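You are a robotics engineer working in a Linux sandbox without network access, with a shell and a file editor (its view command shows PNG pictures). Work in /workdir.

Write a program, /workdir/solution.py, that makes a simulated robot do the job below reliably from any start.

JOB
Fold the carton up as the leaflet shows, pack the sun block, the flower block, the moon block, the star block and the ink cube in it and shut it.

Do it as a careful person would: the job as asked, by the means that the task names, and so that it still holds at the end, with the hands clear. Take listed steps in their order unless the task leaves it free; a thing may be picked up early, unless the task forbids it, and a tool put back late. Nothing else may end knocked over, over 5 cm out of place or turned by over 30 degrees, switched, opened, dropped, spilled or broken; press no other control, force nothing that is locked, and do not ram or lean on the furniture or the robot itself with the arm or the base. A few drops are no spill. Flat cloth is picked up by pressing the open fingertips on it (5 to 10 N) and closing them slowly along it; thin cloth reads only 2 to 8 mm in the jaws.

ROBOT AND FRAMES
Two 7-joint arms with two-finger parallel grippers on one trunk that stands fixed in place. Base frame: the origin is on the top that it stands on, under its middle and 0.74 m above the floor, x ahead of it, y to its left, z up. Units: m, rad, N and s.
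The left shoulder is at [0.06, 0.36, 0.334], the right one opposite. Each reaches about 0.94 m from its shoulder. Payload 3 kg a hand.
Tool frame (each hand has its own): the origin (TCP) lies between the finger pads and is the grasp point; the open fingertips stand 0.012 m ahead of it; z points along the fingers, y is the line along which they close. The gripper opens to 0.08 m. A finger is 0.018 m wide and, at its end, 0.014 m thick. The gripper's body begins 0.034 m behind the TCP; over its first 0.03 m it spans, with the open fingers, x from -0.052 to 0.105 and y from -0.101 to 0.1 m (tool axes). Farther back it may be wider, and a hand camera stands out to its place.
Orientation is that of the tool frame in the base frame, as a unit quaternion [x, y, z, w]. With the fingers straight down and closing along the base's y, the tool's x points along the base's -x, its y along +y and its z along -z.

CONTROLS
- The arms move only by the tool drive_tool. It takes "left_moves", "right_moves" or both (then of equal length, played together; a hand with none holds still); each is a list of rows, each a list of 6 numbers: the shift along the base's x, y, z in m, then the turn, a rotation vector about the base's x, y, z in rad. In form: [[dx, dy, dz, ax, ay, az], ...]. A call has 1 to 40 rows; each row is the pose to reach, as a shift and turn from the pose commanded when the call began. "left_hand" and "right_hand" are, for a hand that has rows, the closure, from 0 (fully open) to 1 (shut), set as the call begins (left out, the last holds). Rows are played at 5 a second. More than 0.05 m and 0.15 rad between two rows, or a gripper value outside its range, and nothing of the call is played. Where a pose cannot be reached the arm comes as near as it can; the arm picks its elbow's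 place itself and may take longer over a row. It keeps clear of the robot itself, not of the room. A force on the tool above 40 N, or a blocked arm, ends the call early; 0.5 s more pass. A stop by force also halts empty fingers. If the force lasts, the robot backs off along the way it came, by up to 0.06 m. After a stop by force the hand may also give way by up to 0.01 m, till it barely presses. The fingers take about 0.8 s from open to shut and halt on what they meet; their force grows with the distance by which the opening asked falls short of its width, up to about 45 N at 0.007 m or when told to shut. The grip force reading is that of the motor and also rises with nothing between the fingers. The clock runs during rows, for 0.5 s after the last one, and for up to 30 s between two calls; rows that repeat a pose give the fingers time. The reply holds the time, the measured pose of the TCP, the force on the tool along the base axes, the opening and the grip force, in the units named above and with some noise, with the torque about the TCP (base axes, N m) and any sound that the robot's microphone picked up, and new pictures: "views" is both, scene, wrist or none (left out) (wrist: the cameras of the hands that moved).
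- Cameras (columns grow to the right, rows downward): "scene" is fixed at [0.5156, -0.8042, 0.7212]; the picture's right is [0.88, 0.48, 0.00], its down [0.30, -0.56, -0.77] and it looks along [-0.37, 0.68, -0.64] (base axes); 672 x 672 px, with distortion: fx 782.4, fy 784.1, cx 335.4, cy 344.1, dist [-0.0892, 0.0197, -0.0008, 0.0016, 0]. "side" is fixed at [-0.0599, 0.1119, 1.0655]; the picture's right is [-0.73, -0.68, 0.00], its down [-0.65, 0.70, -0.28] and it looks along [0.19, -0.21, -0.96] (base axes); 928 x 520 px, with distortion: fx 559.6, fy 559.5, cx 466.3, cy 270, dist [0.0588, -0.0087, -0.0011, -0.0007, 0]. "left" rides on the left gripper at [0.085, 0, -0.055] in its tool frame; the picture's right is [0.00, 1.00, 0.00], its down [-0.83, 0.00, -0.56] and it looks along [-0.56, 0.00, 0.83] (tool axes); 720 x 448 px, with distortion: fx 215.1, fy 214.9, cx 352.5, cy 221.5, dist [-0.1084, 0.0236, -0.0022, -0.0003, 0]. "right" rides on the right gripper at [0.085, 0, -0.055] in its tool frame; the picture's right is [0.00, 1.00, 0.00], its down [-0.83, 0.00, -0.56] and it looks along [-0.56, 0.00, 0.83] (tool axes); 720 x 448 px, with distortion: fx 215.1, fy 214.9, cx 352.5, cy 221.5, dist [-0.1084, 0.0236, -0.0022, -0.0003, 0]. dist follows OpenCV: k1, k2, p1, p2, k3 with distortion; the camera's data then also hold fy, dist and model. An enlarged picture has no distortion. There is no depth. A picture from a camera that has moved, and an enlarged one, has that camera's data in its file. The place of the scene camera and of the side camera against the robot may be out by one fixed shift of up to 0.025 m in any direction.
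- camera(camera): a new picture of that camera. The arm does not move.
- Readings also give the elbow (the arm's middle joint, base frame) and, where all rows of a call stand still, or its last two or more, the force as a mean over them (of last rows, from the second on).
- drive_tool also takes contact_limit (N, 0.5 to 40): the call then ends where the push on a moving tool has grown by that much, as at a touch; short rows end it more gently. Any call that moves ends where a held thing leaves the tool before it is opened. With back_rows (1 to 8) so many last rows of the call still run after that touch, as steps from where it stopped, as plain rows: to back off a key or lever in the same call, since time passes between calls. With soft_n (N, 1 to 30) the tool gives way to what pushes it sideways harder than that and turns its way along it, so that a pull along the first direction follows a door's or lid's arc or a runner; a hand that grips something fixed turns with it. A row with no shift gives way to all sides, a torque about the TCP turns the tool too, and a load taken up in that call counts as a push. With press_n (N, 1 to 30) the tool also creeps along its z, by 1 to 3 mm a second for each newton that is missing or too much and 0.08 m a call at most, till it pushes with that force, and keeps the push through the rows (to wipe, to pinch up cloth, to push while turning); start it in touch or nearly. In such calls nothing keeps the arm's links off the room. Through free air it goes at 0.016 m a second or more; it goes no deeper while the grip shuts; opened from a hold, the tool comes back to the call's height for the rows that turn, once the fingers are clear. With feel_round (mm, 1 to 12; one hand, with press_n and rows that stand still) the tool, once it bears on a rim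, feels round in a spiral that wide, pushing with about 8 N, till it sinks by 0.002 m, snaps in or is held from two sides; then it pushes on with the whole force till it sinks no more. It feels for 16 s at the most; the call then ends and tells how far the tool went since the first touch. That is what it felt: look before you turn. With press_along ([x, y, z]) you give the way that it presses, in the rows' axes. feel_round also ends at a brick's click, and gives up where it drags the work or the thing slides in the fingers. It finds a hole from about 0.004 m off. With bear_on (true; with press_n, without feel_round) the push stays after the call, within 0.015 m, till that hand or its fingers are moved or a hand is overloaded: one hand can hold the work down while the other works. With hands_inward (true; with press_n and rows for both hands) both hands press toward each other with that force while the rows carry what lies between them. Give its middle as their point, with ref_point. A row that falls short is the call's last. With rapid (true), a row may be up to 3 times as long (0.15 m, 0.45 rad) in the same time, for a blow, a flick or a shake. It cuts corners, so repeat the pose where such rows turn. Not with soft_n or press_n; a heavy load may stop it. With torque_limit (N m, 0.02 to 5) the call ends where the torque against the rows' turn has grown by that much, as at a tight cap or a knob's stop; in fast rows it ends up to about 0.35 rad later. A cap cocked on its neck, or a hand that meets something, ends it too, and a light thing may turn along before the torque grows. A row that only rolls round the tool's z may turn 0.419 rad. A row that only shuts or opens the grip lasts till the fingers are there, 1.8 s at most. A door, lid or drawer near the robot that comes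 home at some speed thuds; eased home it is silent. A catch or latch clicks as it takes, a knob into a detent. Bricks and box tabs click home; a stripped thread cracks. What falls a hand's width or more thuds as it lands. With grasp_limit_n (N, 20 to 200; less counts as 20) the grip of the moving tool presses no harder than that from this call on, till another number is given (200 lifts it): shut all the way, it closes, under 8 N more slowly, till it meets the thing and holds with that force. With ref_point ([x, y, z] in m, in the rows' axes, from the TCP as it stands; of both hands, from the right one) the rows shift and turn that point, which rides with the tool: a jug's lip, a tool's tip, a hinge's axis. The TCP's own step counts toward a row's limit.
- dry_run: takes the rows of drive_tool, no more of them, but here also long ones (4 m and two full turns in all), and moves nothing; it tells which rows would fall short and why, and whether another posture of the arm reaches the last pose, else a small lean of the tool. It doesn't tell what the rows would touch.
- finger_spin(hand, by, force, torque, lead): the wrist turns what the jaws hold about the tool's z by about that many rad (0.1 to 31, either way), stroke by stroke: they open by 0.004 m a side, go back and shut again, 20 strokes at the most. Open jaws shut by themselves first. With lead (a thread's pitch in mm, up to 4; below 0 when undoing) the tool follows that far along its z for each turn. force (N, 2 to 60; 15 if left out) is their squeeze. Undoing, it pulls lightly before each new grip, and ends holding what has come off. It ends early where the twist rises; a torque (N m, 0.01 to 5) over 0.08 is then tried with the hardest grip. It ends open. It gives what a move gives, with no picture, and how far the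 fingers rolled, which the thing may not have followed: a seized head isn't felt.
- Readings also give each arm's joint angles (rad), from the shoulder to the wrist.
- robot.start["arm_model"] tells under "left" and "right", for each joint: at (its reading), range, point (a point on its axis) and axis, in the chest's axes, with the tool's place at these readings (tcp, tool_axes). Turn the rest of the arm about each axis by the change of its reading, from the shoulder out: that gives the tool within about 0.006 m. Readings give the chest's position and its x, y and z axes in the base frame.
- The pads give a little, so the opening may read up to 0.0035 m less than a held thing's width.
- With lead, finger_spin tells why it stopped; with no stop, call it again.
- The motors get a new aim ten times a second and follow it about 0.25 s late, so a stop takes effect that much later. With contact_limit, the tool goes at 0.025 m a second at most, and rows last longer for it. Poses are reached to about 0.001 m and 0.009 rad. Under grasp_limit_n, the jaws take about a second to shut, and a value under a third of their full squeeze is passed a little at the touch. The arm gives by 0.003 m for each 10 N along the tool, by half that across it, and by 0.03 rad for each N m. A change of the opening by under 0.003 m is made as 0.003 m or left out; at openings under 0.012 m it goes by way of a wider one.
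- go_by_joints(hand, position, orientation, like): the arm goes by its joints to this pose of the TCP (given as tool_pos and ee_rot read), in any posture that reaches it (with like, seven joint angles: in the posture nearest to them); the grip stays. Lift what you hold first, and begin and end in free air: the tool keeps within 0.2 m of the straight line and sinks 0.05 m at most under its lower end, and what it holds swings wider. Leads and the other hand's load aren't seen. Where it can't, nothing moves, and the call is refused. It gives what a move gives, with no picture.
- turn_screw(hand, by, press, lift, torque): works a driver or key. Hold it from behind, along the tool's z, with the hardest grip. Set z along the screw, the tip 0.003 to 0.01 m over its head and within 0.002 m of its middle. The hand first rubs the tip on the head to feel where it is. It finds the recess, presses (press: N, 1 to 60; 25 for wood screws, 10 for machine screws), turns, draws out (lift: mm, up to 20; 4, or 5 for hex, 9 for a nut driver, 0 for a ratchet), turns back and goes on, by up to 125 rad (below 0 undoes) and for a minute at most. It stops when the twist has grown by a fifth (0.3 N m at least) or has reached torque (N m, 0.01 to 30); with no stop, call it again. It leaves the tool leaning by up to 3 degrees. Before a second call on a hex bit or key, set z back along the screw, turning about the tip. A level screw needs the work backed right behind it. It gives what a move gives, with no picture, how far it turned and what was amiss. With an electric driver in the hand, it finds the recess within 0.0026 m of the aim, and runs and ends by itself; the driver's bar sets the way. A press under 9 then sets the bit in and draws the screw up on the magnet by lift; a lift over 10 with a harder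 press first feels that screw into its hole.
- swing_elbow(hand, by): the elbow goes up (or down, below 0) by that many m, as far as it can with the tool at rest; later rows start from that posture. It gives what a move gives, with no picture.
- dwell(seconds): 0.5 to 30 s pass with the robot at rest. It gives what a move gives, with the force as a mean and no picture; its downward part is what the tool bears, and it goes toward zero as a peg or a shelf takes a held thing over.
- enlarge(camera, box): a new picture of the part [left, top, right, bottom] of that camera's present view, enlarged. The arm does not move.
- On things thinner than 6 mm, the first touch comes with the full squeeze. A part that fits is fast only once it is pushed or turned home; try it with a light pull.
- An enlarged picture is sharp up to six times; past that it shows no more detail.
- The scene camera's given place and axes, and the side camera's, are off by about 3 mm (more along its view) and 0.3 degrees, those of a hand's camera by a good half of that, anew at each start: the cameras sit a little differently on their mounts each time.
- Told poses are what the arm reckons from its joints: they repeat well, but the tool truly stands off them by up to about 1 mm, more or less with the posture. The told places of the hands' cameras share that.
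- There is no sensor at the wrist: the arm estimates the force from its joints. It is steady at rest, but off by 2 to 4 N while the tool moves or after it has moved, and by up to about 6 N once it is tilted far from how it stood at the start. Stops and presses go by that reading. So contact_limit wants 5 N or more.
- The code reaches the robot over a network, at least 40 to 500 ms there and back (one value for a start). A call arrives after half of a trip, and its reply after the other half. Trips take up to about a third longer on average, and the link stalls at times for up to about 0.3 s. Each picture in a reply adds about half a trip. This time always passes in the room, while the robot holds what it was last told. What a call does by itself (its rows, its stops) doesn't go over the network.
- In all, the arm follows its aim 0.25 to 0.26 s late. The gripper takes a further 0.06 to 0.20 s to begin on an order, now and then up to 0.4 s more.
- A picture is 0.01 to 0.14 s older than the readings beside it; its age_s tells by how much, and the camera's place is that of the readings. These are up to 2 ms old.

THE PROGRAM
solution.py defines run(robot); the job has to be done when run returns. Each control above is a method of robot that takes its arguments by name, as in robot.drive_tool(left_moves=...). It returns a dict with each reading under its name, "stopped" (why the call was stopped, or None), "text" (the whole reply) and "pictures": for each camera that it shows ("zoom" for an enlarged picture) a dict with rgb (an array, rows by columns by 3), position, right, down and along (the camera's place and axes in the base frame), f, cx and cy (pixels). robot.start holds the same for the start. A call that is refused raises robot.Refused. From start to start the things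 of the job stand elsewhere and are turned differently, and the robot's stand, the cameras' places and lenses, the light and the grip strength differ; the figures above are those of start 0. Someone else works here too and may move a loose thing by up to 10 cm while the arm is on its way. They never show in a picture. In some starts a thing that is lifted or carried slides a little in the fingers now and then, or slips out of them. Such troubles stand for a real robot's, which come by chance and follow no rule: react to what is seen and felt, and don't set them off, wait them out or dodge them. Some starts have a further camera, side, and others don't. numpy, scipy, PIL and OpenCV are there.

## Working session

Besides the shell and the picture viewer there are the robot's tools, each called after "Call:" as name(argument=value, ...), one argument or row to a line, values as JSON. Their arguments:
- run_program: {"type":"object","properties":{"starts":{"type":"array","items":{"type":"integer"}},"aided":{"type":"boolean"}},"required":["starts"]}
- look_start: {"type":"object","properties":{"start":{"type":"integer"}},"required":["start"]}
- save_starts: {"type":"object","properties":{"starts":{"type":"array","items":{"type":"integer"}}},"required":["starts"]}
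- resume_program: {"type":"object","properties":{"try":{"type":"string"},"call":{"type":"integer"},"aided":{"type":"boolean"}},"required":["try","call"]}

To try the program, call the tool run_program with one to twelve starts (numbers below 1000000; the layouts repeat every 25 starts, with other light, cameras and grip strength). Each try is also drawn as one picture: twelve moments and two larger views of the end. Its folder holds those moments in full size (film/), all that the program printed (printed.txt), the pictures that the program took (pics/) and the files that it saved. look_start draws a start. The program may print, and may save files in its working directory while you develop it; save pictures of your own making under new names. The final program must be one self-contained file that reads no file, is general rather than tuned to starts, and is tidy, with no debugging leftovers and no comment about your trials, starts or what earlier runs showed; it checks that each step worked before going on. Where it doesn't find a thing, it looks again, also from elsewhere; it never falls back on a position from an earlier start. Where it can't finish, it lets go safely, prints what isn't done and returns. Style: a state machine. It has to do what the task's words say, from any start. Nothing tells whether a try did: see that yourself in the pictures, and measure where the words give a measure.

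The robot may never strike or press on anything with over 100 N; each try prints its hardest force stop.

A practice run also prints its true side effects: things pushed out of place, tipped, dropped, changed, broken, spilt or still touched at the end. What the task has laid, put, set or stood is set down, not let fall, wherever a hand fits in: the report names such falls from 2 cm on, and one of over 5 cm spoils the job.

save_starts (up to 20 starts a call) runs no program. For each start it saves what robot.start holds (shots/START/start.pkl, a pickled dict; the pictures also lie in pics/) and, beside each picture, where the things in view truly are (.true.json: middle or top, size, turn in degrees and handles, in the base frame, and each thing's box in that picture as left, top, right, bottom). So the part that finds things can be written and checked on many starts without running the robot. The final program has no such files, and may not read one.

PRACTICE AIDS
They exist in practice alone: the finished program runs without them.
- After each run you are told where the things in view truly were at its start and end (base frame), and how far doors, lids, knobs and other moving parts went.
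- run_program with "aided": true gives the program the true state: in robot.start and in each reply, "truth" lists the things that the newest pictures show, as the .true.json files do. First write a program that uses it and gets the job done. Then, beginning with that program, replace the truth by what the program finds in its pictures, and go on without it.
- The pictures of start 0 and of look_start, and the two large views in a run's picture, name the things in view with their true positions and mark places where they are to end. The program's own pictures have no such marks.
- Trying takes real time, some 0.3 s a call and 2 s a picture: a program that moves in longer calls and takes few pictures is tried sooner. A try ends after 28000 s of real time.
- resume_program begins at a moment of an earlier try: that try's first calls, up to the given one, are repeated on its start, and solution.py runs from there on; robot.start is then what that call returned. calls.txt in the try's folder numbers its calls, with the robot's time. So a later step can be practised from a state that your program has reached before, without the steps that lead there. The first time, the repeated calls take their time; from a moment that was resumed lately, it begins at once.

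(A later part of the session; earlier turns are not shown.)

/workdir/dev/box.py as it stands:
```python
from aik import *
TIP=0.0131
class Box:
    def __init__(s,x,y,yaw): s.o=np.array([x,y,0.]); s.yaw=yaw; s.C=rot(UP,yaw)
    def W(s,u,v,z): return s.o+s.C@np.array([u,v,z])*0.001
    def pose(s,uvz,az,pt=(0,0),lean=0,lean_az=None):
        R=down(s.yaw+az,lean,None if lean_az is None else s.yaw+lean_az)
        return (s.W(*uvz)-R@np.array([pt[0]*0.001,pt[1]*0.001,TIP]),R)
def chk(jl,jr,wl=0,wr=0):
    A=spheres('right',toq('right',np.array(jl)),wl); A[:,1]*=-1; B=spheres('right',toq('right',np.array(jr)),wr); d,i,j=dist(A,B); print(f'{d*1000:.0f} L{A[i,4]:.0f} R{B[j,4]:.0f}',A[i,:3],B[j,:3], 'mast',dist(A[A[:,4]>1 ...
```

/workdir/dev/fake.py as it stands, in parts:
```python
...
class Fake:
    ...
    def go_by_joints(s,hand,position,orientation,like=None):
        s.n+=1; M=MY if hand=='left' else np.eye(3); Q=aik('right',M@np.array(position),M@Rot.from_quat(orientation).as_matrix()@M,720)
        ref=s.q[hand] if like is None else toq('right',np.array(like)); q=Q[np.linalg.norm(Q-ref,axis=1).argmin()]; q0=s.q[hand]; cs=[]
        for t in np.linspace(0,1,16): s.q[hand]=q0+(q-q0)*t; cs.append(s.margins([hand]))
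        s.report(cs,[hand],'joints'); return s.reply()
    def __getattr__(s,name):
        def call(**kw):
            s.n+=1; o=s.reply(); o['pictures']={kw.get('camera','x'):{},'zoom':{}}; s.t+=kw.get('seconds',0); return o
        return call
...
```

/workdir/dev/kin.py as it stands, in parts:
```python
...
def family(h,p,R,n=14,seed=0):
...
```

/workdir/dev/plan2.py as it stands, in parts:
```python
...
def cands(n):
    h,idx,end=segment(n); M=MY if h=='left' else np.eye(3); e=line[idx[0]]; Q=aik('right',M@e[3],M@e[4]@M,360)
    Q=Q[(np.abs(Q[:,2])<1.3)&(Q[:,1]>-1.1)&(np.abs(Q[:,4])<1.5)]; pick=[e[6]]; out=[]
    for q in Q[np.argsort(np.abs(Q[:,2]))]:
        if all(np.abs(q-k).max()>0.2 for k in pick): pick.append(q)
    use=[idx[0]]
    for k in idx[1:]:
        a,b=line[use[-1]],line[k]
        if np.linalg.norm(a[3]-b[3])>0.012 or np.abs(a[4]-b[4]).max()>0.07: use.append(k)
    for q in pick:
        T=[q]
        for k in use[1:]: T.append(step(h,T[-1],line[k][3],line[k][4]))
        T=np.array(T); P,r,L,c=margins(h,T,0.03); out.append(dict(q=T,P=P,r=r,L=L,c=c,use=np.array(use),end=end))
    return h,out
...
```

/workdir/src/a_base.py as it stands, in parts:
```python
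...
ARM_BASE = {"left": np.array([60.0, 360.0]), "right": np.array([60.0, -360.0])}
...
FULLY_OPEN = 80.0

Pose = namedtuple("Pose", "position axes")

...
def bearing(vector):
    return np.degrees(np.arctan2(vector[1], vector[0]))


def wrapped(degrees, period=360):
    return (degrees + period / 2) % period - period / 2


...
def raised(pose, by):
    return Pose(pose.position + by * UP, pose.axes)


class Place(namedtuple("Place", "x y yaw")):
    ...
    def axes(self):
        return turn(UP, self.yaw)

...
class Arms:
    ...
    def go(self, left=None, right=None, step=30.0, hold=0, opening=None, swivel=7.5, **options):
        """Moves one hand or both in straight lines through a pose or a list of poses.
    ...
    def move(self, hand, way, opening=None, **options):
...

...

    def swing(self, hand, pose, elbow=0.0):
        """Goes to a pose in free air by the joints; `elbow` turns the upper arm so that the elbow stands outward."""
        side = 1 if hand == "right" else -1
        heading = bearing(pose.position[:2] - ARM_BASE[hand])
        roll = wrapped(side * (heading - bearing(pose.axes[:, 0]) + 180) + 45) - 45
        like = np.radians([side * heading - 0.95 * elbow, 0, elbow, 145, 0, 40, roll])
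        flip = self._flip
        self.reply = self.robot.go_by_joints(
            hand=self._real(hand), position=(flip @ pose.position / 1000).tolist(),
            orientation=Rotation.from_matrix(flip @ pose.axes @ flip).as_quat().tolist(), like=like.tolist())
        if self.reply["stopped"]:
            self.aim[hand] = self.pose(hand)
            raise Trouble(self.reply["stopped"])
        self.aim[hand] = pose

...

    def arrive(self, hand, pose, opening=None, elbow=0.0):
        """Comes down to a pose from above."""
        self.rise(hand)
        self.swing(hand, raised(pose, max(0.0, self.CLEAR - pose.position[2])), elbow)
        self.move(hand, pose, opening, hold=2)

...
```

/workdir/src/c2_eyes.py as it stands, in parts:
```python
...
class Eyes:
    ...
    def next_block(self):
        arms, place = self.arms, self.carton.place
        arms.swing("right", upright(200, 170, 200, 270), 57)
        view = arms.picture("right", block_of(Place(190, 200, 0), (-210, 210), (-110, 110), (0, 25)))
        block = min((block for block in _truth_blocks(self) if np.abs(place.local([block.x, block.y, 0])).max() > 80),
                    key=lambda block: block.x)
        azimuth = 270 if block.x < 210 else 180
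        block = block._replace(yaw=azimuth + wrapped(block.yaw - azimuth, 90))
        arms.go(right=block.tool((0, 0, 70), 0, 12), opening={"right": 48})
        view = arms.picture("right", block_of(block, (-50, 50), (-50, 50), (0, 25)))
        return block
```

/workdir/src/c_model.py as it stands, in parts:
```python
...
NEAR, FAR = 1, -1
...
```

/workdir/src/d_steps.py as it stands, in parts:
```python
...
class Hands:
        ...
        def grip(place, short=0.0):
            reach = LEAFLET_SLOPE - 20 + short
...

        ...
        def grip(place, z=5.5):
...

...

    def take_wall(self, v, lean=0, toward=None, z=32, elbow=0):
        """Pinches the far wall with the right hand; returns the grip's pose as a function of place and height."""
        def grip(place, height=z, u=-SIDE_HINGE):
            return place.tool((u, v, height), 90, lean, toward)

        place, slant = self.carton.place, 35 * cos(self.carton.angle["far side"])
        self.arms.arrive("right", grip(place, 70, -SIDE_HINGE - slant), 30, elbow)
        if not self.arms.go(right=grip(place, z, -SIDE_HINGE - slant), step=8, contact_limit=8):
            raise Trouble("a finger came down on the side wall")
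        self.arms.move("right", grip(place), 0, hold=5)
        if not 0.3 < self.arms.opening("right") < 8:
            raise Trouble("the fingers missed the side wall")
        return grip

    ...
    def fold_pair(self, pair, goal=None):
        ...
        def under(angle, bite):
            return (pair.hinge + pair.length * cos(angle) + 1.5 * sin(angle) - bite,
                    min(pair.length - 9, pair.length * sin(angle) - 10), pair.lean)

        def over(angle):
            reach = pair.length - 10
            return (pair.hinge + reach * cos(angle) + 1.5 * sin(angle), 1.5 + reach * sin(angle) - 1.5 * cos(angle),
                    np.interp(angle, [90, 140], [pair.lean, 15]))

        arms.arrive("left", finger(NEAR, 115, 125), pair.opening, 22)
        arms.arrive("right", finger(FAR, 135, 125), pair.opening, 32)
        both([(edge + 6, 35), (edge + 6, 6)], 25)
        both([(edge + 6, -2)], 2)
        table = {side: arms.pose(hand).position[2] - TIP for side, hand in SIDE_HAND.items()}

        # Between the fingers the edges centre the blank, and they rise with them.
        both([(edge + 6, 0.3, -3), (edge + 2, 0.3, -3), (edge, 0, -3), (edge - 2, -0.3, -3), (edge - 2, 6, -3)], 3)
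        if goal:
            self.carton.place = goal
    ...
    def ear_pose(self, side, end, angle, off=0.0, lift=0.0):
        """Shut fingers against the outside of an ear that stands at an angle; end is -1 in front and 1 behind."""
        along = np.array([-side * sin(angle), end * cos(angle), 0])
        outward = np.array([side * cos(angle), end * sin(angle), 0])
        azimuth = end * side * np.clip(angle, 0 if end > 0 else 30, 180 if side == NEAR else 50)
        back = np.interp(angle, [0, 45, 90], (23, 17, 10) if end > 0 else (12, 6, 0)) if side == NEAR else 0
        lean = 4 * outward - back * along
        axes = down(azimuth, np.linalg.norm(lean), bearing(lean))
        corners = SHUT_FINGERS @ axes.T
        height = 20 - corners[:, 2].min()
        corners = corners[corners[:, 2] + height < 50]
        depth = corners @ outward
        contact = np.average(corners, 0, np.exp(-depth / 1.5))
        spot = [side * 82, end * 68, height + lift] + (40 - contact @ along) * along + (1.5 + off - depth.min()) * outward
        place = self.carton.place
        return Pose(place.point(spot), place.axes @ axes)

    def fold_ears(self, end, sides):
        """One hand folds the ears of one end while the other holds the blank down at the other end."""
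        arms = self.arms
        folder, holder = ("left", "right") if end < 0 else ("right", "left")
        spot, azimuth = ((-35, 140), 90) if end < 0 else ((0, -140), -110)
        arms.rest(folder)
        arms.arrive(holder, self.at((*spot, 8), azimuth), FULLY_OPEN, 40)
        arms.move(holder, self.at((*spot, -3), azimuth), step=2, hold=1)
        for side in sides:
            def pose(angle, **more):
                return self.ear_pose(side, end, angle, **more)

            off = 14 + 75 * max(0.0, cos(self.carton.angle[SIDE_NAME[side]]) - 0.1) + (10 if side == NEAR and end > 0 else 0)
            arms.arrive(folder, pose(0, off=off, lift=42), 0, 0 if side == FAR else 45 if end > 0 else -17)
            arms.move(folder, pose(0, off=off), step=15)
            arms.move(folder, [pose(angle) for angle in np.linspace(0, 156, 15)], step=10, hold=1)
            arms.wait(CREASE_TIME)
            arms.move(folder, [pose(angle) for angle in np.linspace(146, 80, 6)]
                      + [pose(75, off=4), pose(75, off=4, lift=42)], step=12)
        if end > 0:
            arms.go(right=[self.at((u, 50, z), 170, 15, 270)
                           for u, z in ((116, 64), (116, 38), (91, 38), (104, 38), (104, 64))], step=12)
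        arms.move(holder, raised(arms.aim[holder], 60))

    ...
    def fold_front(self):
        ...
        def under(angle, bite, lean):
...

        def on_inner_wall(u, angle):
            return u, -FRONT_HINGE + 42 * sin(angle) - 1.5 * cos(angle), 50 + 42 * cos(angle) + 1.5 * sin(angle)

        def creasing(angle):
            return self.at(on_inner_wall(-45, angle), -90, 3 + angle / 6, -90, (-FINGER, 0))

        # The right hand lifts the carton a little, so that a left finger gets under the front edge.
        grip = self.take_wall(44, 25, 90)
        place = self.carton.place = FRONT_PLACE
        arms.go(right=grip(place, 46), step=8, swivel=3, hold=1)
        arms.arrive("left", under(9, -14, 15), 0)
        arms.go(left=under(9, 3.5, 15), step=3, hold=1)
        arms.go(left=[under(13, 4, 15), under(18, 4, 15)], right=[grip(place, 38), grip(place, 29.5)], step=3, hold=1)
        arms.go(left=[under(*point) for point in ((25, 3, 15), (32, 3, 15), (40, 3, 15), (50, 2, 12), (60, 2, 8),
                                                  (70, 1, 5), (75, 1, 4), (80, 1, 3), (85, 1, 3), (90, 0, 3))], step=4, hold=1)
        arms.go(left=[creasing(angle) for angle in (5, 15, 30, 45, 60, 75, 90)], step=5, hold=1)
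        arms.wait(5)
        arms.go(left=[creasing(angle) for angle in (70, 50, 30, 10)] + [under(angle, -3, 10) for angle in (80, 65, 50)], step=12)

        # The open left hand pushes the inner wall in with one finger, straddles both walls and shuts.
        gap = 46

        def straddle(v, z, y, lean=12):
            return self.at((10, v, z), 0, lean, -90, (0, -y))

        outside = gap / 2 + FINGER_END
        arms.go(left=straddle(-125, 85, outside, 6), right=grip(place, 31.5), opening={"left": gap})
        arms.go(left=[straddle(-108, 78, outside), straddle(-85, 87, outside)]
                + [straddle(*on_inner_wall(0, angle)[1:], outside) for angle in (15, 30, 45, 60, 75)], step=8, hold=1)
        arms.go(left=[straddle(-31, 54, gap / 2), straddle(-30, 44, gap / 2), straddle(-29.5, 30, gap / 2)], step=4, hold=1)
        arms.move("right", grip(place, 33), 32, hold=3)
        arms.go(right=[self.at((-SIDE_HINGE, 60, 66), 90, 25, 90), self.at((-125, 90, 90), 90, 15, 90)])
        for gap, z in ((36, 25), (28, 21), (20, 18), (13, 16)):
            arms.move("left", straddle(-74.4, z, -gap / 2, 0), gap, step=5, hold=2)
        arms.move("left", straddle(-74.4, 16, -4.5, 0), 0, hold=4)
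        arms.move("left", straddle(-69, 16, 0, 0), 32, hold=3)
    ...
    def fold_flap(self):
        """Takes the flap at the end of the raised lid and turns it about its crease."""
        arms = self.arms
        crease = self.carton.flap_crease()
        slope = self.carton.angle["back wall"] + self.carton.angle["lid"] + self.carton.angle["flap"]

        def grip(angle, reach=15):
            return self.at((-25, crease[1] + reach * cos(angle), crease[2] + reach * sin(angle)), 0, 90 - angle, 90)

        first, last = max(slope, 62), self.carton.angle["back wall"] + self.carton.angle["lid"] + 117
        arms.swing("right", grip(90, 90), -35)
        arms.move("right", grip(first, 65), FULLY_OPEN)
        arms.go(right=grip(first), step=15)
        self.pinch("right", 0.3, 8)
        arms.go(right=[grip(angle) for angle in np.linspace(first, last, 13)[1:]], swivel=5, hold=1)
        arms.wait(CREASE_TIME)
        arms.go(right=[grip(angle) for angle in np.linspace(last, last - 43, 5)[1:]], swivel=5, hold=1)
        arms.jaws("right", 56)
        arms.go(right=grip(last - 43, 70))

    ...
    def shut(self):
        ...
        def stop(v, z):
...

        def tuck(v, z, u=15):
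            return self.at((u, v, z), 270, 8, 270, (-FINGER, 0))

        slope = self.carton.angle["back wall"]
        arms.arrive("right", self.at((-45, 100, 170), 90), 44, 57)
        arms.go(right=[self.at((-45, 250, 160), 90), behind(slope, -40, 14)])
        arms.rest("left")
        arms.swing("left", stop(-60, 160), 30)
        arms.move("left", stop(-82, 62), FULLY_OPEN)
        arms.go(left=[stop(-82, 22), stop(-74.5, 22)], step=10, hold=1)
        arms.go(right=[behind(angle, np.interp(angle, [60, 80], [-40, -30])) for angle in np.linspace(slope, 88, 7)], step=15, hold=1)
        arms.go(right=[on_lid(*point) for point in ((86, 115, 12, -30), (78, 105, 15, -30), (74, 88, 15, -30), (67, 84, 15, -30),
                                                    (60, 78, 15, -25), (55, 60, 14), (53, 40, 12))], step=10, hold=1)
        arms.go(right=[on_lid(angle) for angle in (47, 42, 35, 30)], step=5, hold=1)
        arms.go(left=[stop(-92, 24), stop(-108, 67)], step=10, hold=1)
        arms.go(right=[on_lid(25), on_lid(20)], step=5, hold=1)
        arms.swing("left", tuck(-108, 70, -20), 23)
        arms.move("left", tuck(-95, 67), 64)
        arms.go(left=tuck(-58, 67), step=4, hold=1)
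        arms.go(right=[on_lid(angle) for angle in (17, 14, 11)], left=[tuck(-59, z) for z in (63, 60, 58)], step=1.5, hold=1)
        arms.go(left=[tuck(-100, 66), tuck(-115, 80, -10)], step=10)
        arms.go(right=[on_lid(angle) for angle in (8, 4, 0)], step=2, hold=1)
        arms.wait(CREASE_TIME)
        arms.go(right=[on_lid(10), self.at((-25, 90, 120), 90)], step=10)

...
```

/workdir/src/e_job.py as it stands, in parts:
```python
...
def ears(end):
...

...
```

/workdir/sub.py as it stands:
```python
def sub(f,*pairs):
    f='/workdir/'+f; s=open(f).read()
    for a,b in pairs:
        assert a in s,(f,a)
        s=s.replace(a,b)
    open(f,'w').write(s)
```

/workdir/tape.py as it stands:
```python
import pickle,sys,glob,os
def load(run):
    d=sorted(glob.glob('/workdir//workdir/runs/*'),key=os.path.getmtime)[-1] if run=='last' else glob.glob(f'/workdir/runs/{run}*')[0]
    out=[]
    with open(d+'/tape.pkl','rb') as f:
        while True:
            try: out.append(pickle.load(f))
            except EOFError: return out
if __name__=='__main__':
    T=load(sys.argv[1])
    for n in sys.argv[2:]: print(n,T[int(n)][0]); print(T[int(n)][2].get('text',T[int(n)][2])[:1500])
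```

```bash
cd /workdir; python3 dev/plan2.py -a 128 133 115 84 74 | cut -c1-170; python3 dev/plan2.py 128,133 | cut -c1-250
```

```text
== 128 ['right']
   leaf=29@130 lim=-4@130 [2.2, -0.4, -1.6, 2.8, 0.1, 0.1, -1.1] j5min -0.22 j4max 0.2
== 133 ['left']
   basket=17@134 lim=-506@159 [1.9, -0.3, -1.2, 2.9, -0.3, 0.2, -0.6] j5min -0.24 j4max 0.7
   basket=17@134 lim=-553@159 [1.8, -0.3, -1.1, 2.9, -0.1, 0.2, -0.8] j5min -0.24 j4max 0.8
   basket=17@134 lim=-586@159 [1.7, -0.2, -1.0, 2.9, 0.1, 0.2, -0.9] j5min -0.24 j4max 0.9
   basket=17@134 flip=4@134 [1.6, -0.2, -0.8, 2.9, 0.3, 0.2, -1.1] j5min 0.15 j4max 1.8
   basket=17@134 flip=5@134 [1.4, -0.2, -0.6, 2.9, 0.5, 0.2, -1.2] j5min 0.18 j4max 1.8
   basket=17@134 flip=5@134 [1.2, -0.1, -0.4, 2.9, 0.6, 0.2, -1.3] j5min 0.17 j4max 1.8
   basket=17@134 flip=5@134 [1.0, -0.1, -0.2, 2.9, 0.7, 0.2, -1.3] j5min 0.14 j4max 1.8
   basket=17@134 flip=5@134 [0.8, -0.1, 0.1, 2.9, 0.8, 0.3, -1.4] j5min 0.06 j4max 1.8
   basket=17@134 flip=3@134 [0.5, -0.1, 0.4, 2.9, 0.8, 0.3, -1.4] j5min -0.09 j4max 1.9
   basket=17@134 lim=-106@138 flip=-15@159 [0.3, -0.1, 0.6, 2.8, 0.9, 0.3, -1.5] j5min -0.93 j4max 2.5
   basket=17@134 flip=27@137 [0.1, -0.2, 0.8, 2.8, 1.0, 0.3, -1.5] j5min -0.28 j4max 1.1
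   basket=17@134 flip=27@133 [-0.1, -0.2, 1.1, 2.8, 1.1, 0.4, -1.6] j5min -0.25 j4max 1.1
   basket=17@134 flip=24@133 [-0.3, -0.3, 1.3, 2.8, 1.2, 0.5, -1.7] j5min -0.25 j4max 1.2
== 115 ['right']
   lim=-18@117 flip=3@118 [2.4, -0.8, -1.3, 2.9, -0.9, 1.3, 2.0] j5min 0.38 j4max 1.9
   lim=-141@121 flip=3@118 [2.3, -0.6, -1.1, 2.9, -0.8, 1.1, 1.9] j5min 0.11 j4max 1.9
   lim=-72@121 flip=17@118 [2.1, -0.5, -0.9, 2.9, -0.6, 1.0, 1.8] j5min -0.47 j4max 1.4
   lim=-52@118 flip=17@118 [1.9, -0.4, -0.7, 2.9, -0.5, 1.0, 1.7] j5min -0.75 j4max 1.4
   lim=-91@123 flip=-26@118 [1.7, -0.3, -0.5, 2.9, -0.4, 0.9, 1.6] j5min -0.88 j4max 2.8
   lim=20@121 flip=-24@118 [1.5, -0.3, -0.2, 2.9, -0.3, 0.9, 1.5] j5min -0.17 j4max 2.8
   lim=20@121 flip=-20@118 [1.3, -0.3, -0.0, 2.9, -0.2, 0.9, 1.5] j5min -0.17 j4max 2.6
   lim=20@121 flip=-15@118 [1.1, -0.3, 0.2, 2.9, -0.2, 0.9, 1.4] j5min -0.16 j4max 2.5
   lim=20@121 flip=-6@118 [0.9, -0.3, 0.4, 2.9, -0.1, 0.9, 1.3] j5min -0.15 j4max 2.2
   lim=19@121 flip=2@120 [0.6, -0.4, 0.8, 2.9, 0.1, 0.9, 1.2] j5min -0.01 j4max 1.9
   lim=19@121 flip=3@118 [0.4, -0.5, 1.0, 2.9, 0.3, 0.9, 1.1] j5min 0.09 j4max 1.9
   own=29@120 lim=-7@120 flip=21@118 [0.3, -0.6, 1.2, 2.9, 0.5, 0.9, 0.9] j5min -0.31 j4max 1.3
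== 84 ['left']
   mast=1@86 lim=-110@86 flip=13@87 [2.5, -0.6, -1.3, 2.8, -0.9, 1.0, 1.5] j5min 0.24 j4max 1.5
   mast=1@86 lim=28@93 [2.3, -0.4, -1.1, 2.8, -0.7, 0.8, 1.3] j5min -0.09 j4max 0.7
   mast=1@86 lim=25@93 [2.1, -0.3, -0.9, 2.8, -0.5, 0.8, 1.2] j5min -0.08 j4max 0.6
   mast=1@86 lim=25@93 [1.9, -0.3, -0.6, 2.9, -0.4, 0.7, 1.1] j5min -0.08 j4max 0.8
   mast=1@86 lim=26@93 [1.7, -0.2, -0.4, 2.9, -0.3, 0.7, 1.1] j5min -0.07 j4max 0.8
   mast=1@86 lim=26@93 [1.5, -0.2, -0.2, 2.9, -0.3, 0.7, 1.0] j5min -0.05 j4max 0.9
   mast=1@86 lim=27@93 flip=27@87 [1.3, -0.2, 0.1, 2.9, -0.2, 0.7, 0.9] j5min -0.02 j4max 1.1
   mast=1@86 lim=27@93 flip=22@87 [1.0, -0.2, 0.3, 2.9, -0.1, 0.7, 0.9] j5min 0.01 j4max 1.2
   mast=1@86 lim=28@93 flip=19@87 [0.9, -0.2, 0.5, 2.9, 0.0, 0.7, 0.8] j5min 0.05 j4max 1.3
   mast=1@86 lim=30@93 flip=17@87 [0.7, -0.3, 0.7, 2.9, 0.1, 0.7, 0.7] j5min 0.12 j4max 1.4
   mast=1@86 flip=15@87 [0.5, -0.3, 0.9, 2.9, 0.3, 0.7, 0.6] j5min 0.15 j4max 1.5
   mast=1@86 lim=-194@87 [0.3, -0.4, 1.2, 2.9, 0.5, 0.7, 0.5] j5min -0.08 j4max 0.6
== 74 ['right']
   lim=-34@75 flip=15@75 [1.5, -0.6, -1.1, 3.0, -1.0, 0.7, -0.3] j5min 0.12 j4max 1.5
   lim=3@90 flip=23@75 [1.4, -0.5, -0.9, 3.0, -0.8, 0.6, -0.4] j5min -0.01 j4max 1.2
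   lim=2@91 [1.2, -0.4, -0.7, 3.0, -0.6, 0.5, -0.5] j5min -0.07 j4max 0.8
   lim=0@75 [1.0, -0.4, -0.5, 3.0, -0.4, 0.5, -0.6] j5min -0.08 j4max 0.6
   lim=-0@75 [0.3, -0.4, 0.5, 3.0, 0.4, 0.5, -1.2] j5min -0.08 j4max 0.6
   lim=2@91 [0.1, -0.4, 0.7, 3.0, 0.6, 0.5, -1.3] j5min -0.07 j4max 0.8
   lim=3@90 flip=23@75 [-0.0, -0.5, 0.9, 3.0, 0.8, 0.6, -1.4] j5min -0.01 j4max 1.2
   lim=5@90 flip=16@75 [-0.2, -0.6, 1.1, 3.0, 0.9, 0.7, -1.5] j5min 0.11 j4max 1.4
== 128,133 ['right', 'left']
   arms=30@138 | leaf=29@130 lim=-4@130 [2.2, -0.4, -1.6, 2.8, 0.1, 0.1, -1.1] | basket=17@134 flip=5@134 [1.0, -0.1, -0.2, 2.9, 0.7, 0.2, -1.3]
   arms=51@143 | leaf=29@130 lim=-4@130 [2.2, -0.4, -1.6, 2.8, 0.1, 0.1, -1.1] | basket=17@134 flip=27@137 [0.1, -0.2, 0.8, 2.8, 1.0, 0.3, -1.5]
   arms=51@143 | leaf=29@130 lim=-4@130 [2.2, -0.4, -1.6, 2.8, 0.1, 0.1, -1.1] | basket=17@134 flip=27@133 [-0.1, -0.2, 1.1, 2.8, 1.1, 0.4, -1.6]
```

```bash
cd /workdir; python3 - <<'E' && ./fk 7 -v > /tmp/o.txt && (grep -E '\| .' /tmp/o.txt| grep -E 'ears|front' | sed 's/q=\[[^]]*\]//g' | cut -c1-200;  grep -E 'joints' /tmp/o.txt | grep -E 'ears|front'| cut -c1-90)
from sub import sub
sub('src/a_base.py',
('''    def swing(self, hand, pose, elbow=0.0):
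        """Goes to a pose in free air by the joints; `elbow` turns the upper arm so that the elbow stands outward."""
        side = 1 if hand == "right" else -1
        heading = bearing(pose.position[:2] - ARM_BASE[hand])
        roll = wrapped(side * (heading - bearing(pose.axes[:, 0]) + 180) + 45) - 45
        like = np.radians([side * heading - 0.95 * elbow, 0, elbow, 145, 0, 40, roll])
''','''    def swing(self, hand, pose, posture=None):
        """Goes to a pose in free air by the joints, with the elbow straight up unless a posture is named."""
        side = 1 if hand == "right" else -1
        heading = bearing(pose.position[:2] - ARM_BASE[hand])
        roll = wrapped(side * (heading - bearing(pose.axes[:, 0]) + 180) + 45) - 45
        like = POSTURES[posture] if posture else np.radians([side * heading, 0, 0, 145, 0, 40, roll]).tolist()
'''),
('like=like.tolist()','like=like'),
('opening=None, elbow=0.0):','opening=None, posture=None):'),('pose.position[2])), elbow)','pose.position[2])), posture)'),
('''Pose = namedtuple(''','''# Joint angles from which a move keeps clear of the other arm, the mast and the joints' limits.
POSTURES = {
    "squeeze near": [1.0, 0.2, 0.4, 2.4, -0.15, 0.6, 1.55],
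    "squeeze far": [0.0, -0.1, 0.6, 2.7, 0.1, 0.5, 0.5],
    "hold lid": [0.2, -0.35, 0.6, 3.0, 0.45, 0.5, -1.2],
    "hold front": [0.3, -0.3, 0.6, 3.0, 0.4, 0.5, -1.35],
    "near front ear": [1.8, -0.25, -0.5, 2.9, -0.35, 0.7, 1.35],
    "near back ear": [0.55, -0.4, 0.8, 2.9, 0.1, 0.9, 1.2],
    "hold wall": [0.8, 0.0, 0.0, 2.7, 1.1, 0.4, -2.0],
    "raise front": [1.2, -0.1, -0.4, 2.9, 0.6, 0.2, -1.3],
    "roll front": [1.5, 0.0, -0.4, 2.9, 0.2, 0.2, 0.9],
    "rock": [0.2, 0.5, 0.9, 2.2, -0.7, 1.3, -0.2],
    "flap": [1.0, -0.6, -0.7, 2.9, -0.6, 0.8, 0.5],
    "pick": [0.3, 0.35, 1.1, 2.2, -0.45, 0.85, 0.05],
    "lid": [-0.3, -0.5, 1.0, 2.8, 0.6, 0.7, -1.6],
    "stop": [0.3, -0.1, 0.5, 2.7, 0.4, 0.4, -0.9],
    "tuck": [0.6, 0.1, 0.4, 2.9, 0.3, 0.0, -0.6],
}

Pose = namedtuple('''))
sub('src/d_steps.py',
('pair.opening, 22)','pair.opening, "squeeze near")'),('pair.opening, 32)','pair.opening, "squeeze far")'),
('np.clip(angle, 0 if end > 0 else 30, 180 if side == NEAR else 50)','np.clip(angle, 0 if end > 0 else 12 if side == NEAR else 30, 180 if side == NEAR else 50)'),
('spot, azimuth = ((-35, 140), 90) if end < 0 else ((0, -140), -110)','spot, azimuth, posture = ((-38, 128), 90, "hold lid") if end < 0 else ((0, -140), -110, "hold front")'),
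('azimuth), FULLY_OPEN, 40)','azimuth), 56, posture)'),
('0, 0 if side == FAR else 45 if end > 0 else -17)','0, ears(end)[side] if side == NEAR else None)'),
('z=32, elbow=0)','z=32, posture=None)'),('30, elbow)','30, posture)'),
('self.take_wall(44, 25, 90)','self.take_wall(44, 25, 90, posture="hold wall")'),
('under(9, -14, 15), 0)','under(9, -14, 15), 0, "raise front")'),
('31, 50)','31, "rock")'),('grip(90, 90), -35)','grip(90, 90), "flap")'),('44, 57)','44, "lid")'),
('stop(-60, 160), 30)','stop(-60, 160), "stop")'),('-20), 23)','-20), "tuck")'),
('''        arms.go(left=straddle(-125, 85, outside, 6), right=grip(place, 31.5), opening={"left": gap})
''','''        arms.go(left=raised(under(50, -20, 10), 30), right=grip(place, 31.5))
        arms.swing("left", straddle(-125, 110, outside, 0), "roll front")
        arms.move("left", straddle(-125, 85, outside, 6), gap)
'''))
sub('src/c2_eyes.py',('270), 57)','270), "pick")'))
E
```

```text
74 fold_ears joints r=[298,-168,140]  | r lim 10J4@15/16
75 fold_ears  r=[298,-168,21]  | r lim 10J4@0/6
79 fold_ears  l=[377,56,34]  | l basket 10@2/3
80 fold_ears  l=[302,-2,34]  | l basket 16@0/21
86 fold_ears  l=[149,56,35]  | l mast 12@2/3
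87 fold_ears  l=[205,-4,33]  | l mast 13@0/32
90 fold_ears  r=[298,-168,70]  | r lim 12J4@1/2
106 fold_ears  l=[278,128,21]  | l lim 20J4@0/6
118 fold_ears  r=[226,-42,35]  | r flip 2@24/32
120 fold_ears  r=[237,-107,78]  | r flip 2@5/17
121 fold_ears  r=[174,-59,77]  | r lim 19J4@4/25
134 fold_front  l=[317,83,16]  | l flip 5@4/7; l basket 17@4/7
135 fold_front  l=[317,66,16]  | l flip 5@0/7; l basket 20@0/7
136 fold_front  l=[317,62,32]  r=[344,-165,41]  | l flip 6@0/8
137 fold_front  l=[317,-32,106]  | l flip 10@0/40
138 fold_front  l=[307,-72,61]  | arms -9L5R5@19/21; l flip 20@19/21
140 fold_front  l=[317,38,80]  | arms 3L5R5@0/17
145 fold_front  l=[252,-60,38]  | arms 15L8R8@10/12
146 fold_front  r=[344,-165,45]  | arms 14L8R8@0/4
73 fold_ears joints l=[380,300,330] q=[0.2,-0.7,-0.0,2.7,-0.0,1.1,0.0] | 
74 fold_ears joints r=[298,-168,140] q=[0.2,-0.4,0.6,3.0,0.5,0.5,-1.2] | r lim 10J4@15/16
77 fold_ears joints l=[377,56,140] q=[0.7,0.1,0.0,2.6,0.1,0.6,1.2] | 
84 fold_ears joints l=[149,56,140] q=[1.8,-0.2,-0.5,2.8,-0.4,0.7,1.4] | 
105 fold_ears joints l=[278,128,140] q=[0.3,-0.3,0.6,3.0,0.4,0.5,-1.4] | 
108 fold_ears joints r=[386,-120,140] q=[0.5,-0.0,0.1,2.7,0.1,0.5,0.6] | 
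115 fold_ears joints r=[160,-130,140] q=[0.6,-0.4,0.8,2.9,0.1,0.9,1.2] | 
128 fold_front joints r=[363,-62,140] q=[-0.6,-0.0,1.4,2.7,1.2,0.3,-1.9] | 
133 fold_front joints l=[317,83,140] q=[1.2,-0.1,-0.4,2.9,0.6,0.2,-1.3] | 
142 fold_front joints l=[252,47,123] q=[1.4,-0.1,-0.4,2.8,-0.1,0.4,1.1] | 
```

```bash
cd /workdir; python3 - <<'E' && ./fk 7 -v > /tmp/o.txt && (grep -E '\| .' /tmp/o.txt| grep -vE 'ears' | sed 's/q=\[[^]]*\]//g' | cut -c1-200;  grep -E 'joints' /tmp/o.txt | grep -E 'front'| cut -c1-90; python3 dev/plan2.py 128,133 128,142| cut -c1-250)
from sub import sub
sub('dev/fake.py',("q=Q[np.linalg.norm(Q-ref,axis=1).argmin()]; q0","""q=Q[np.linalg.norm(Q-ref,axis=1).argmin()]
        Rr=M@Rot.from_quat(orientation).as_matrix()@M; x,ok=ik('right',M@np.array(position),Rr,ref)
        for _ in range(12):
            N=np.linalg.svd(jac(fk('right',x)))[2][-1]; x,ok=ik('right',M@np.array(position),Rr,x+0.7*N*(N@(ref-x)))
        if ok and np.linalg.norm(x-ref)<np.linalg.norm(q-ref): q=x
        q0"""))
sub('dev/plan2.py',("Q=aik('right',M@e[3],M@e[4]@M,360)\n","Q=np.array(family('right',M@e[3],M@e[4]@M))\n"))
E
```

```text
38 fold_pair  l=[106,-140,19]  r=[398,-140,19]  | l mast 15@5/7
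39 fold_pair  l=[106,-140,11]  r=[398,-140,11]  | l mast 14@3/5
48 fold_pair  l=[114,-140,17]  r=[390,-140,17]  | l mast 13@9/13
91   r=[298,-168,140]  | r lim 12J4@0/2
92  joints r=[350,-480,330]  | r lim 14J4@0/16
129 fold_front  r=[363,-62,82]  | r flip 13@1/4
130 fold_front  r=[363,-62,44]  | r flip 7@4/5
131 fold_front  r=[360,-62,44]  | r flip 6@0/6
132 fold_front  r=[344,-165,58]  | r flip 6@2/15
134 fold_front  l=[317,83,16]  | l flip 5@4/7; l basket 17@4/7
135 fold_front  l=[317,66,16]  | l flip 5@0/7; l basket 20@0/7
136 fold_front  l=[317,62,32]  r=[344,-165,41]  | l flip 6@0/8; r flip 5@6/8
137 fold_front  l=[317,-32,106]  | l flip 9@0/40
138 fold_front  l=[307,-72,61]  | arms 20L5R6@19/21; l flip 19@19/21
141 fold_front  l=[317,55,110]  r=[344,-165,43]  | r flip 6@0/2
145 fold_front  l=[252,-60,38]  | arms 15L8R8@10/12
146 fold_front  r=[344,-165,45]  | arms 14L8R8@0/4; r flip 6@0/4
147 fold_front  r=[387,-208,103]  | r flip 9@0/4
236   r=[58,209,83]  | arms 19L2R6@2/7
251 pack  r=[246,-33,23]  | r flip 18@4/6
252 pack  r=[246,-33,23]  | r flip 18@0/5
271 pack  r=[256,-68,23]  | r flip 8@4/6
272 pack  r=[256,-68,23]  | r flip 8@0/5
281 pack  r=[292,-95,23]  | r flip 18@4/6
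282 pack  r=[292,-95,23]  | r flip 18@0/5
291 shut  l=[359,61,33]  | l basket 11@4/6
295 shut  l=[350,93,78]  | l basket 10@2/8
128 fold_front joints r=[363,-62,140] q=[0.8,-0.0,0.0,2.7,1.2,0.3,-1.9] | 
133 fold_front joints l=[317,83,140] q=[1.2,-0.1,-0.4,2.9,0.6,0.2,-1.3] | 
142 fold_front joints l=[252,47,123] q=[1.4,-0.1,-0.4,2.8,-0.1,0.4,1.1] | 
== 128,133 ['right', 'left']
   arms=31@138 | leaf=29@130 flip=6@136 [0.8, -0.0, 0.0, 2.7, 1.2, 0.3, -1.9] | basket=17@134 flip=5@134 [1.2, -0.1, -0.4, 2.9, 0.6, 0.2, -1.3]
   arms=25@138 | leaf=29@130 flip=23@128 [-0.3, -0.0, 1.2, 2.7, 1.2, 0.3, -1.9] | basket=17@134 flip=28@137 [0.1, -0.2, 0.9, 2.8, 1.0, 0.3, -1.5]
   arms=25@138 | leaf=29@130 flip=23@128 [-0.3, -0.0, 1.2, 2.7, 1.2, 0.3, -1.9] | basket=17@134 flip=27@133 [-0.2, -0.2, 1.1, 2.8, 1.1, 0.4, -1.6]
== 128,142 ['right', 'left']
   arms=37@155 | leaf=29@130 flip=6@136 [0.8, -0.0, 0.0, 2.7, 1.2, 0.3, -1.9] | flip=26@145 [1.4, -0.1, -0.4, 2.8, -0.1, 0.4, 1.1]
   arms=39@155 | leaf=29@130 flip=23@128 [-0.3, -0.0, 1.2, 2.7, 1.2, 0.3, -1.9] |  [0.7, -0.1, 0.3, 2.8, 0.1, 0.4, 1.0]
   arms=39@155 | leaf=29@130 flip=23@128 [-0.3, -0.0, 1.2, 2.7, 1.2, 0.3, -1.9] |  [1.0, -0.1, 0.1, 2.8, 0.0, 0.4, 1.0]
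```

```bash
cd /workdir; ./mk; cat > lg <<'E'
#!/bin/bash
# lg RUN [all] : states, truths and troubles of a run
f=$(ls -d /workdir/runs/$1*|tail -1); echo $f
if grep -q '=== live' $f/log.txt; then sed -n '/=== live/,$p' $f/log.txt; else cat $f/log.txt; fi | if [ -n "$2" ]; then sed -n "/^#$2 /,/^#$3 /p"; else awk '/^#/{n=$1; if($0~/STOP|REFUSED|reach|heard/)print; next} /^STATE/{if($2!=s)print n,$0; s=$2; next} {print n,$0}'; fi | cut -c1-220
E
```

```text
ok None
```

Call:
run_program(
  starts=[7],
  aided=true,
)

```text
start 7: the program ran to its end; ended at 31 s after 15 calls; force stops 0; side effects: none; picture: runs/057_start7/film.png
truly, at the start (base frame, m): carton middle [0.107, -0.188, 0.002], turned 162.0 degrees; sun block middle [0.035, 0.104, 0.014], turned -85.0 degrees; carton inside top [0.107, -0.19, 0.003], turned 162.0 degrees; flower block middle [0.096, 0.109, 0.014], turned -85.0 degrees; moon block middle [0.218, 0.119, 0.014], turned -85.0 degrees; star block middle [0.278, 0.125, 0.014], turned -85.0 degrees; ink cube middle [0.157, 0.114, 0.014], turned -85.0 degrees; yellow t-shirt middle [0.481, 0.3, 0.036], its own corners (two of the hem, then the upper outer ends) [[0.402, 0.295, 0.005], [0.474, 0.303, 0.005], [0.53, 0.201, 0.005], [0.426, 0.376, 0.005]], the middle of its top edge [0.565, 0.277, 0.009], 20% lying open; blue basket middle [0.478, 0.29, 0.04], turned -90.0 degrees; box folding leaflet middle [0.401, -0.256, 0.133], turned -91.0 degrees
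truly, at the end (base frame, m): carton middle [0.107, -0.188, 0.002], turned 162.0 degrees; sun block middle [0.035, 0.104, 0.014], turned -85.0 degrees; carton inside top [0.107, -0.19, 0.003], turned 162.0 degrees; flower block middle [0.096, 0.109, 0.014], turned -85.0 degrees; moon block middle [0.218, 0.119, 0.014], turned -85.0 degrees; star block middle [0.278, 0.125, 0.014], turned -85.0 degrees; ink cube middle [0.157, 0.114, 0.014], turned -85.0 degrees; box folding leaflet middle [0.538, -0.254, 0.133], turned -90.0 degrees; yellow t-shirt middle [0.481, 0.3, 0.036], its own corners (two of the hem, then the upper outer ends) [[0.402, 0.295, 0.005], [0.474, 0.303, 0.005], [0.53, 0.201, 0.005], [0.426, 0.376, 0.005]], the middle of its top edge [0.565, 0.277, 0.009], 20% lying open; blue basket middle [0.478, 0.29, 0.04], turned -90.0 degrees; order tray middle [0.157, 0.114, 0.005], turned 5.0 degrees
truly, parts that move: carton inner wall turns from 90 (shut) to 0 (open) degrees: 0 at the start, 0 to 0 on the way, 0 at the end; carton wall top turns from 90 (shut) to 0 (open) degrees: -0 at the start, -0 to -0 on the way, -0 at the end; carton left front ear turns from 90 (shut) to 0 (open) degrees: -0 at the start, -0 to -0 on the way, -0 at the end; carton front wall turns from 90 (shut) to 0 (open) degrees: -0 at the start, -0 to -0 on the way, -0 at the end; carton left lid wing turns from 90 (shut) to 0 (open) degrees: 0 at the start, 0 to 0 on the way, 0 at the end; carton left back ear turns from 90 (shut) to 0 (open) degrees: 0 at the start, 0 to 0 on the way, 0 at the end; carton left side turns from 90 (shut) to 0 (open) degrees: -0 at the start, -0 to -0 on the way, -0 at the end
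```

```bash
cd /workdir && ./lg 057 | tail -40 && ls && ls src dev && wc -l src/*
```

```text
/workdir/runs/057_start7
#0 STATE survey
#4   truth [ 107. -188.  162.] 
#4 STATE clear_leaflet
#15 drive r=599,-254,274 F=1,-2,-2 op=40 STOP stopped in row 3 (right hand): the arm was blocked (hand on something outside); the commanded pose is now the measured o
#15 Traceback (most recent call last):
#15   File "solution.py", line 998, in run
#15     try: _inner(_Tape(robot))
#15          ~~~~~~^^^^^^^^^^^^^^
#15   File "solution.py", line 926, in run
#15     state = getattr(job, state)()
#15   File "solution.py", line 814, in clear_leaflet
#15     self.hands.slide_leaflet(now, Place(LEAFLET_ASIDE_X, now.y, 0))
#15     ~~~~~~~~~~~~~~~~~~~~~~~~^^^^^^^^^^^^^^^^^^^^^^^^^^^^^^^^^^^^^^^
#15   File "solution.py", line 439, in slide_leaflet
#15     arms.go(right=[grip(goal, 40), raised(grip(goal, 60), 30)], step=15)
#15     ~~~~~~~^^^^^^^^^^^^^^^^^^^^^^^^^^^^^^^^^^^^^^^^^^^^^^^^^^^^^^^^^^^^^
#15   File "solution.py", line 178, in go
#15     raise Trouble(stopped)
#15 <run_path>.Trouble: stopped in row 3 (right hand): the arm was blocked (hand on something outside); the commanded pose is now the measured one
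#15 
__pycache__
chk.py
dev
fk
lg
lw
mk
mont.py
mz.py
parts.py
pics
r1.py
rect.py
runs
shots
solution.py
src
start0
sub.py
tape.py
top.py
truths.py
v
dev:
aik.py
box.py
e1.py
e10.py
e11.py
e12.py
e13.py
e14.py
e15.py
e16.py
e17.py
e18.py
e19.py
e2.py
e20.py
e21.py
e22.py
e3.py
e4.py
e5.py
e6.py
e7.py
e8.py
e9.py
fake.py
fake2.py
kin.py
lib0.py
plan.py
plan2.py
replay.py
rob.py
s1.py
s2.py
s3.py
s4.py
s5.py
s6.py
sim.py
st.py
t.py
t1.py
t10.py
t11.py
t12.py
t13.py
t2.py
t3.py
t4.py
t5.py
t6.py
t7.py
t8.py
t9.py

src:
a_base.py
b_view.py
c2_eyes.py
c_model.py
d_steps.py
e_job.py
z_dev.py
  258 src/a_base.py
   33 src/b_view.py
   76 src/c2_eyes.py
   23 src/c_model.py
  381 src/d_steps.py
  155 src/e_job.py
   73 src/z_dev.py
  999 total
```

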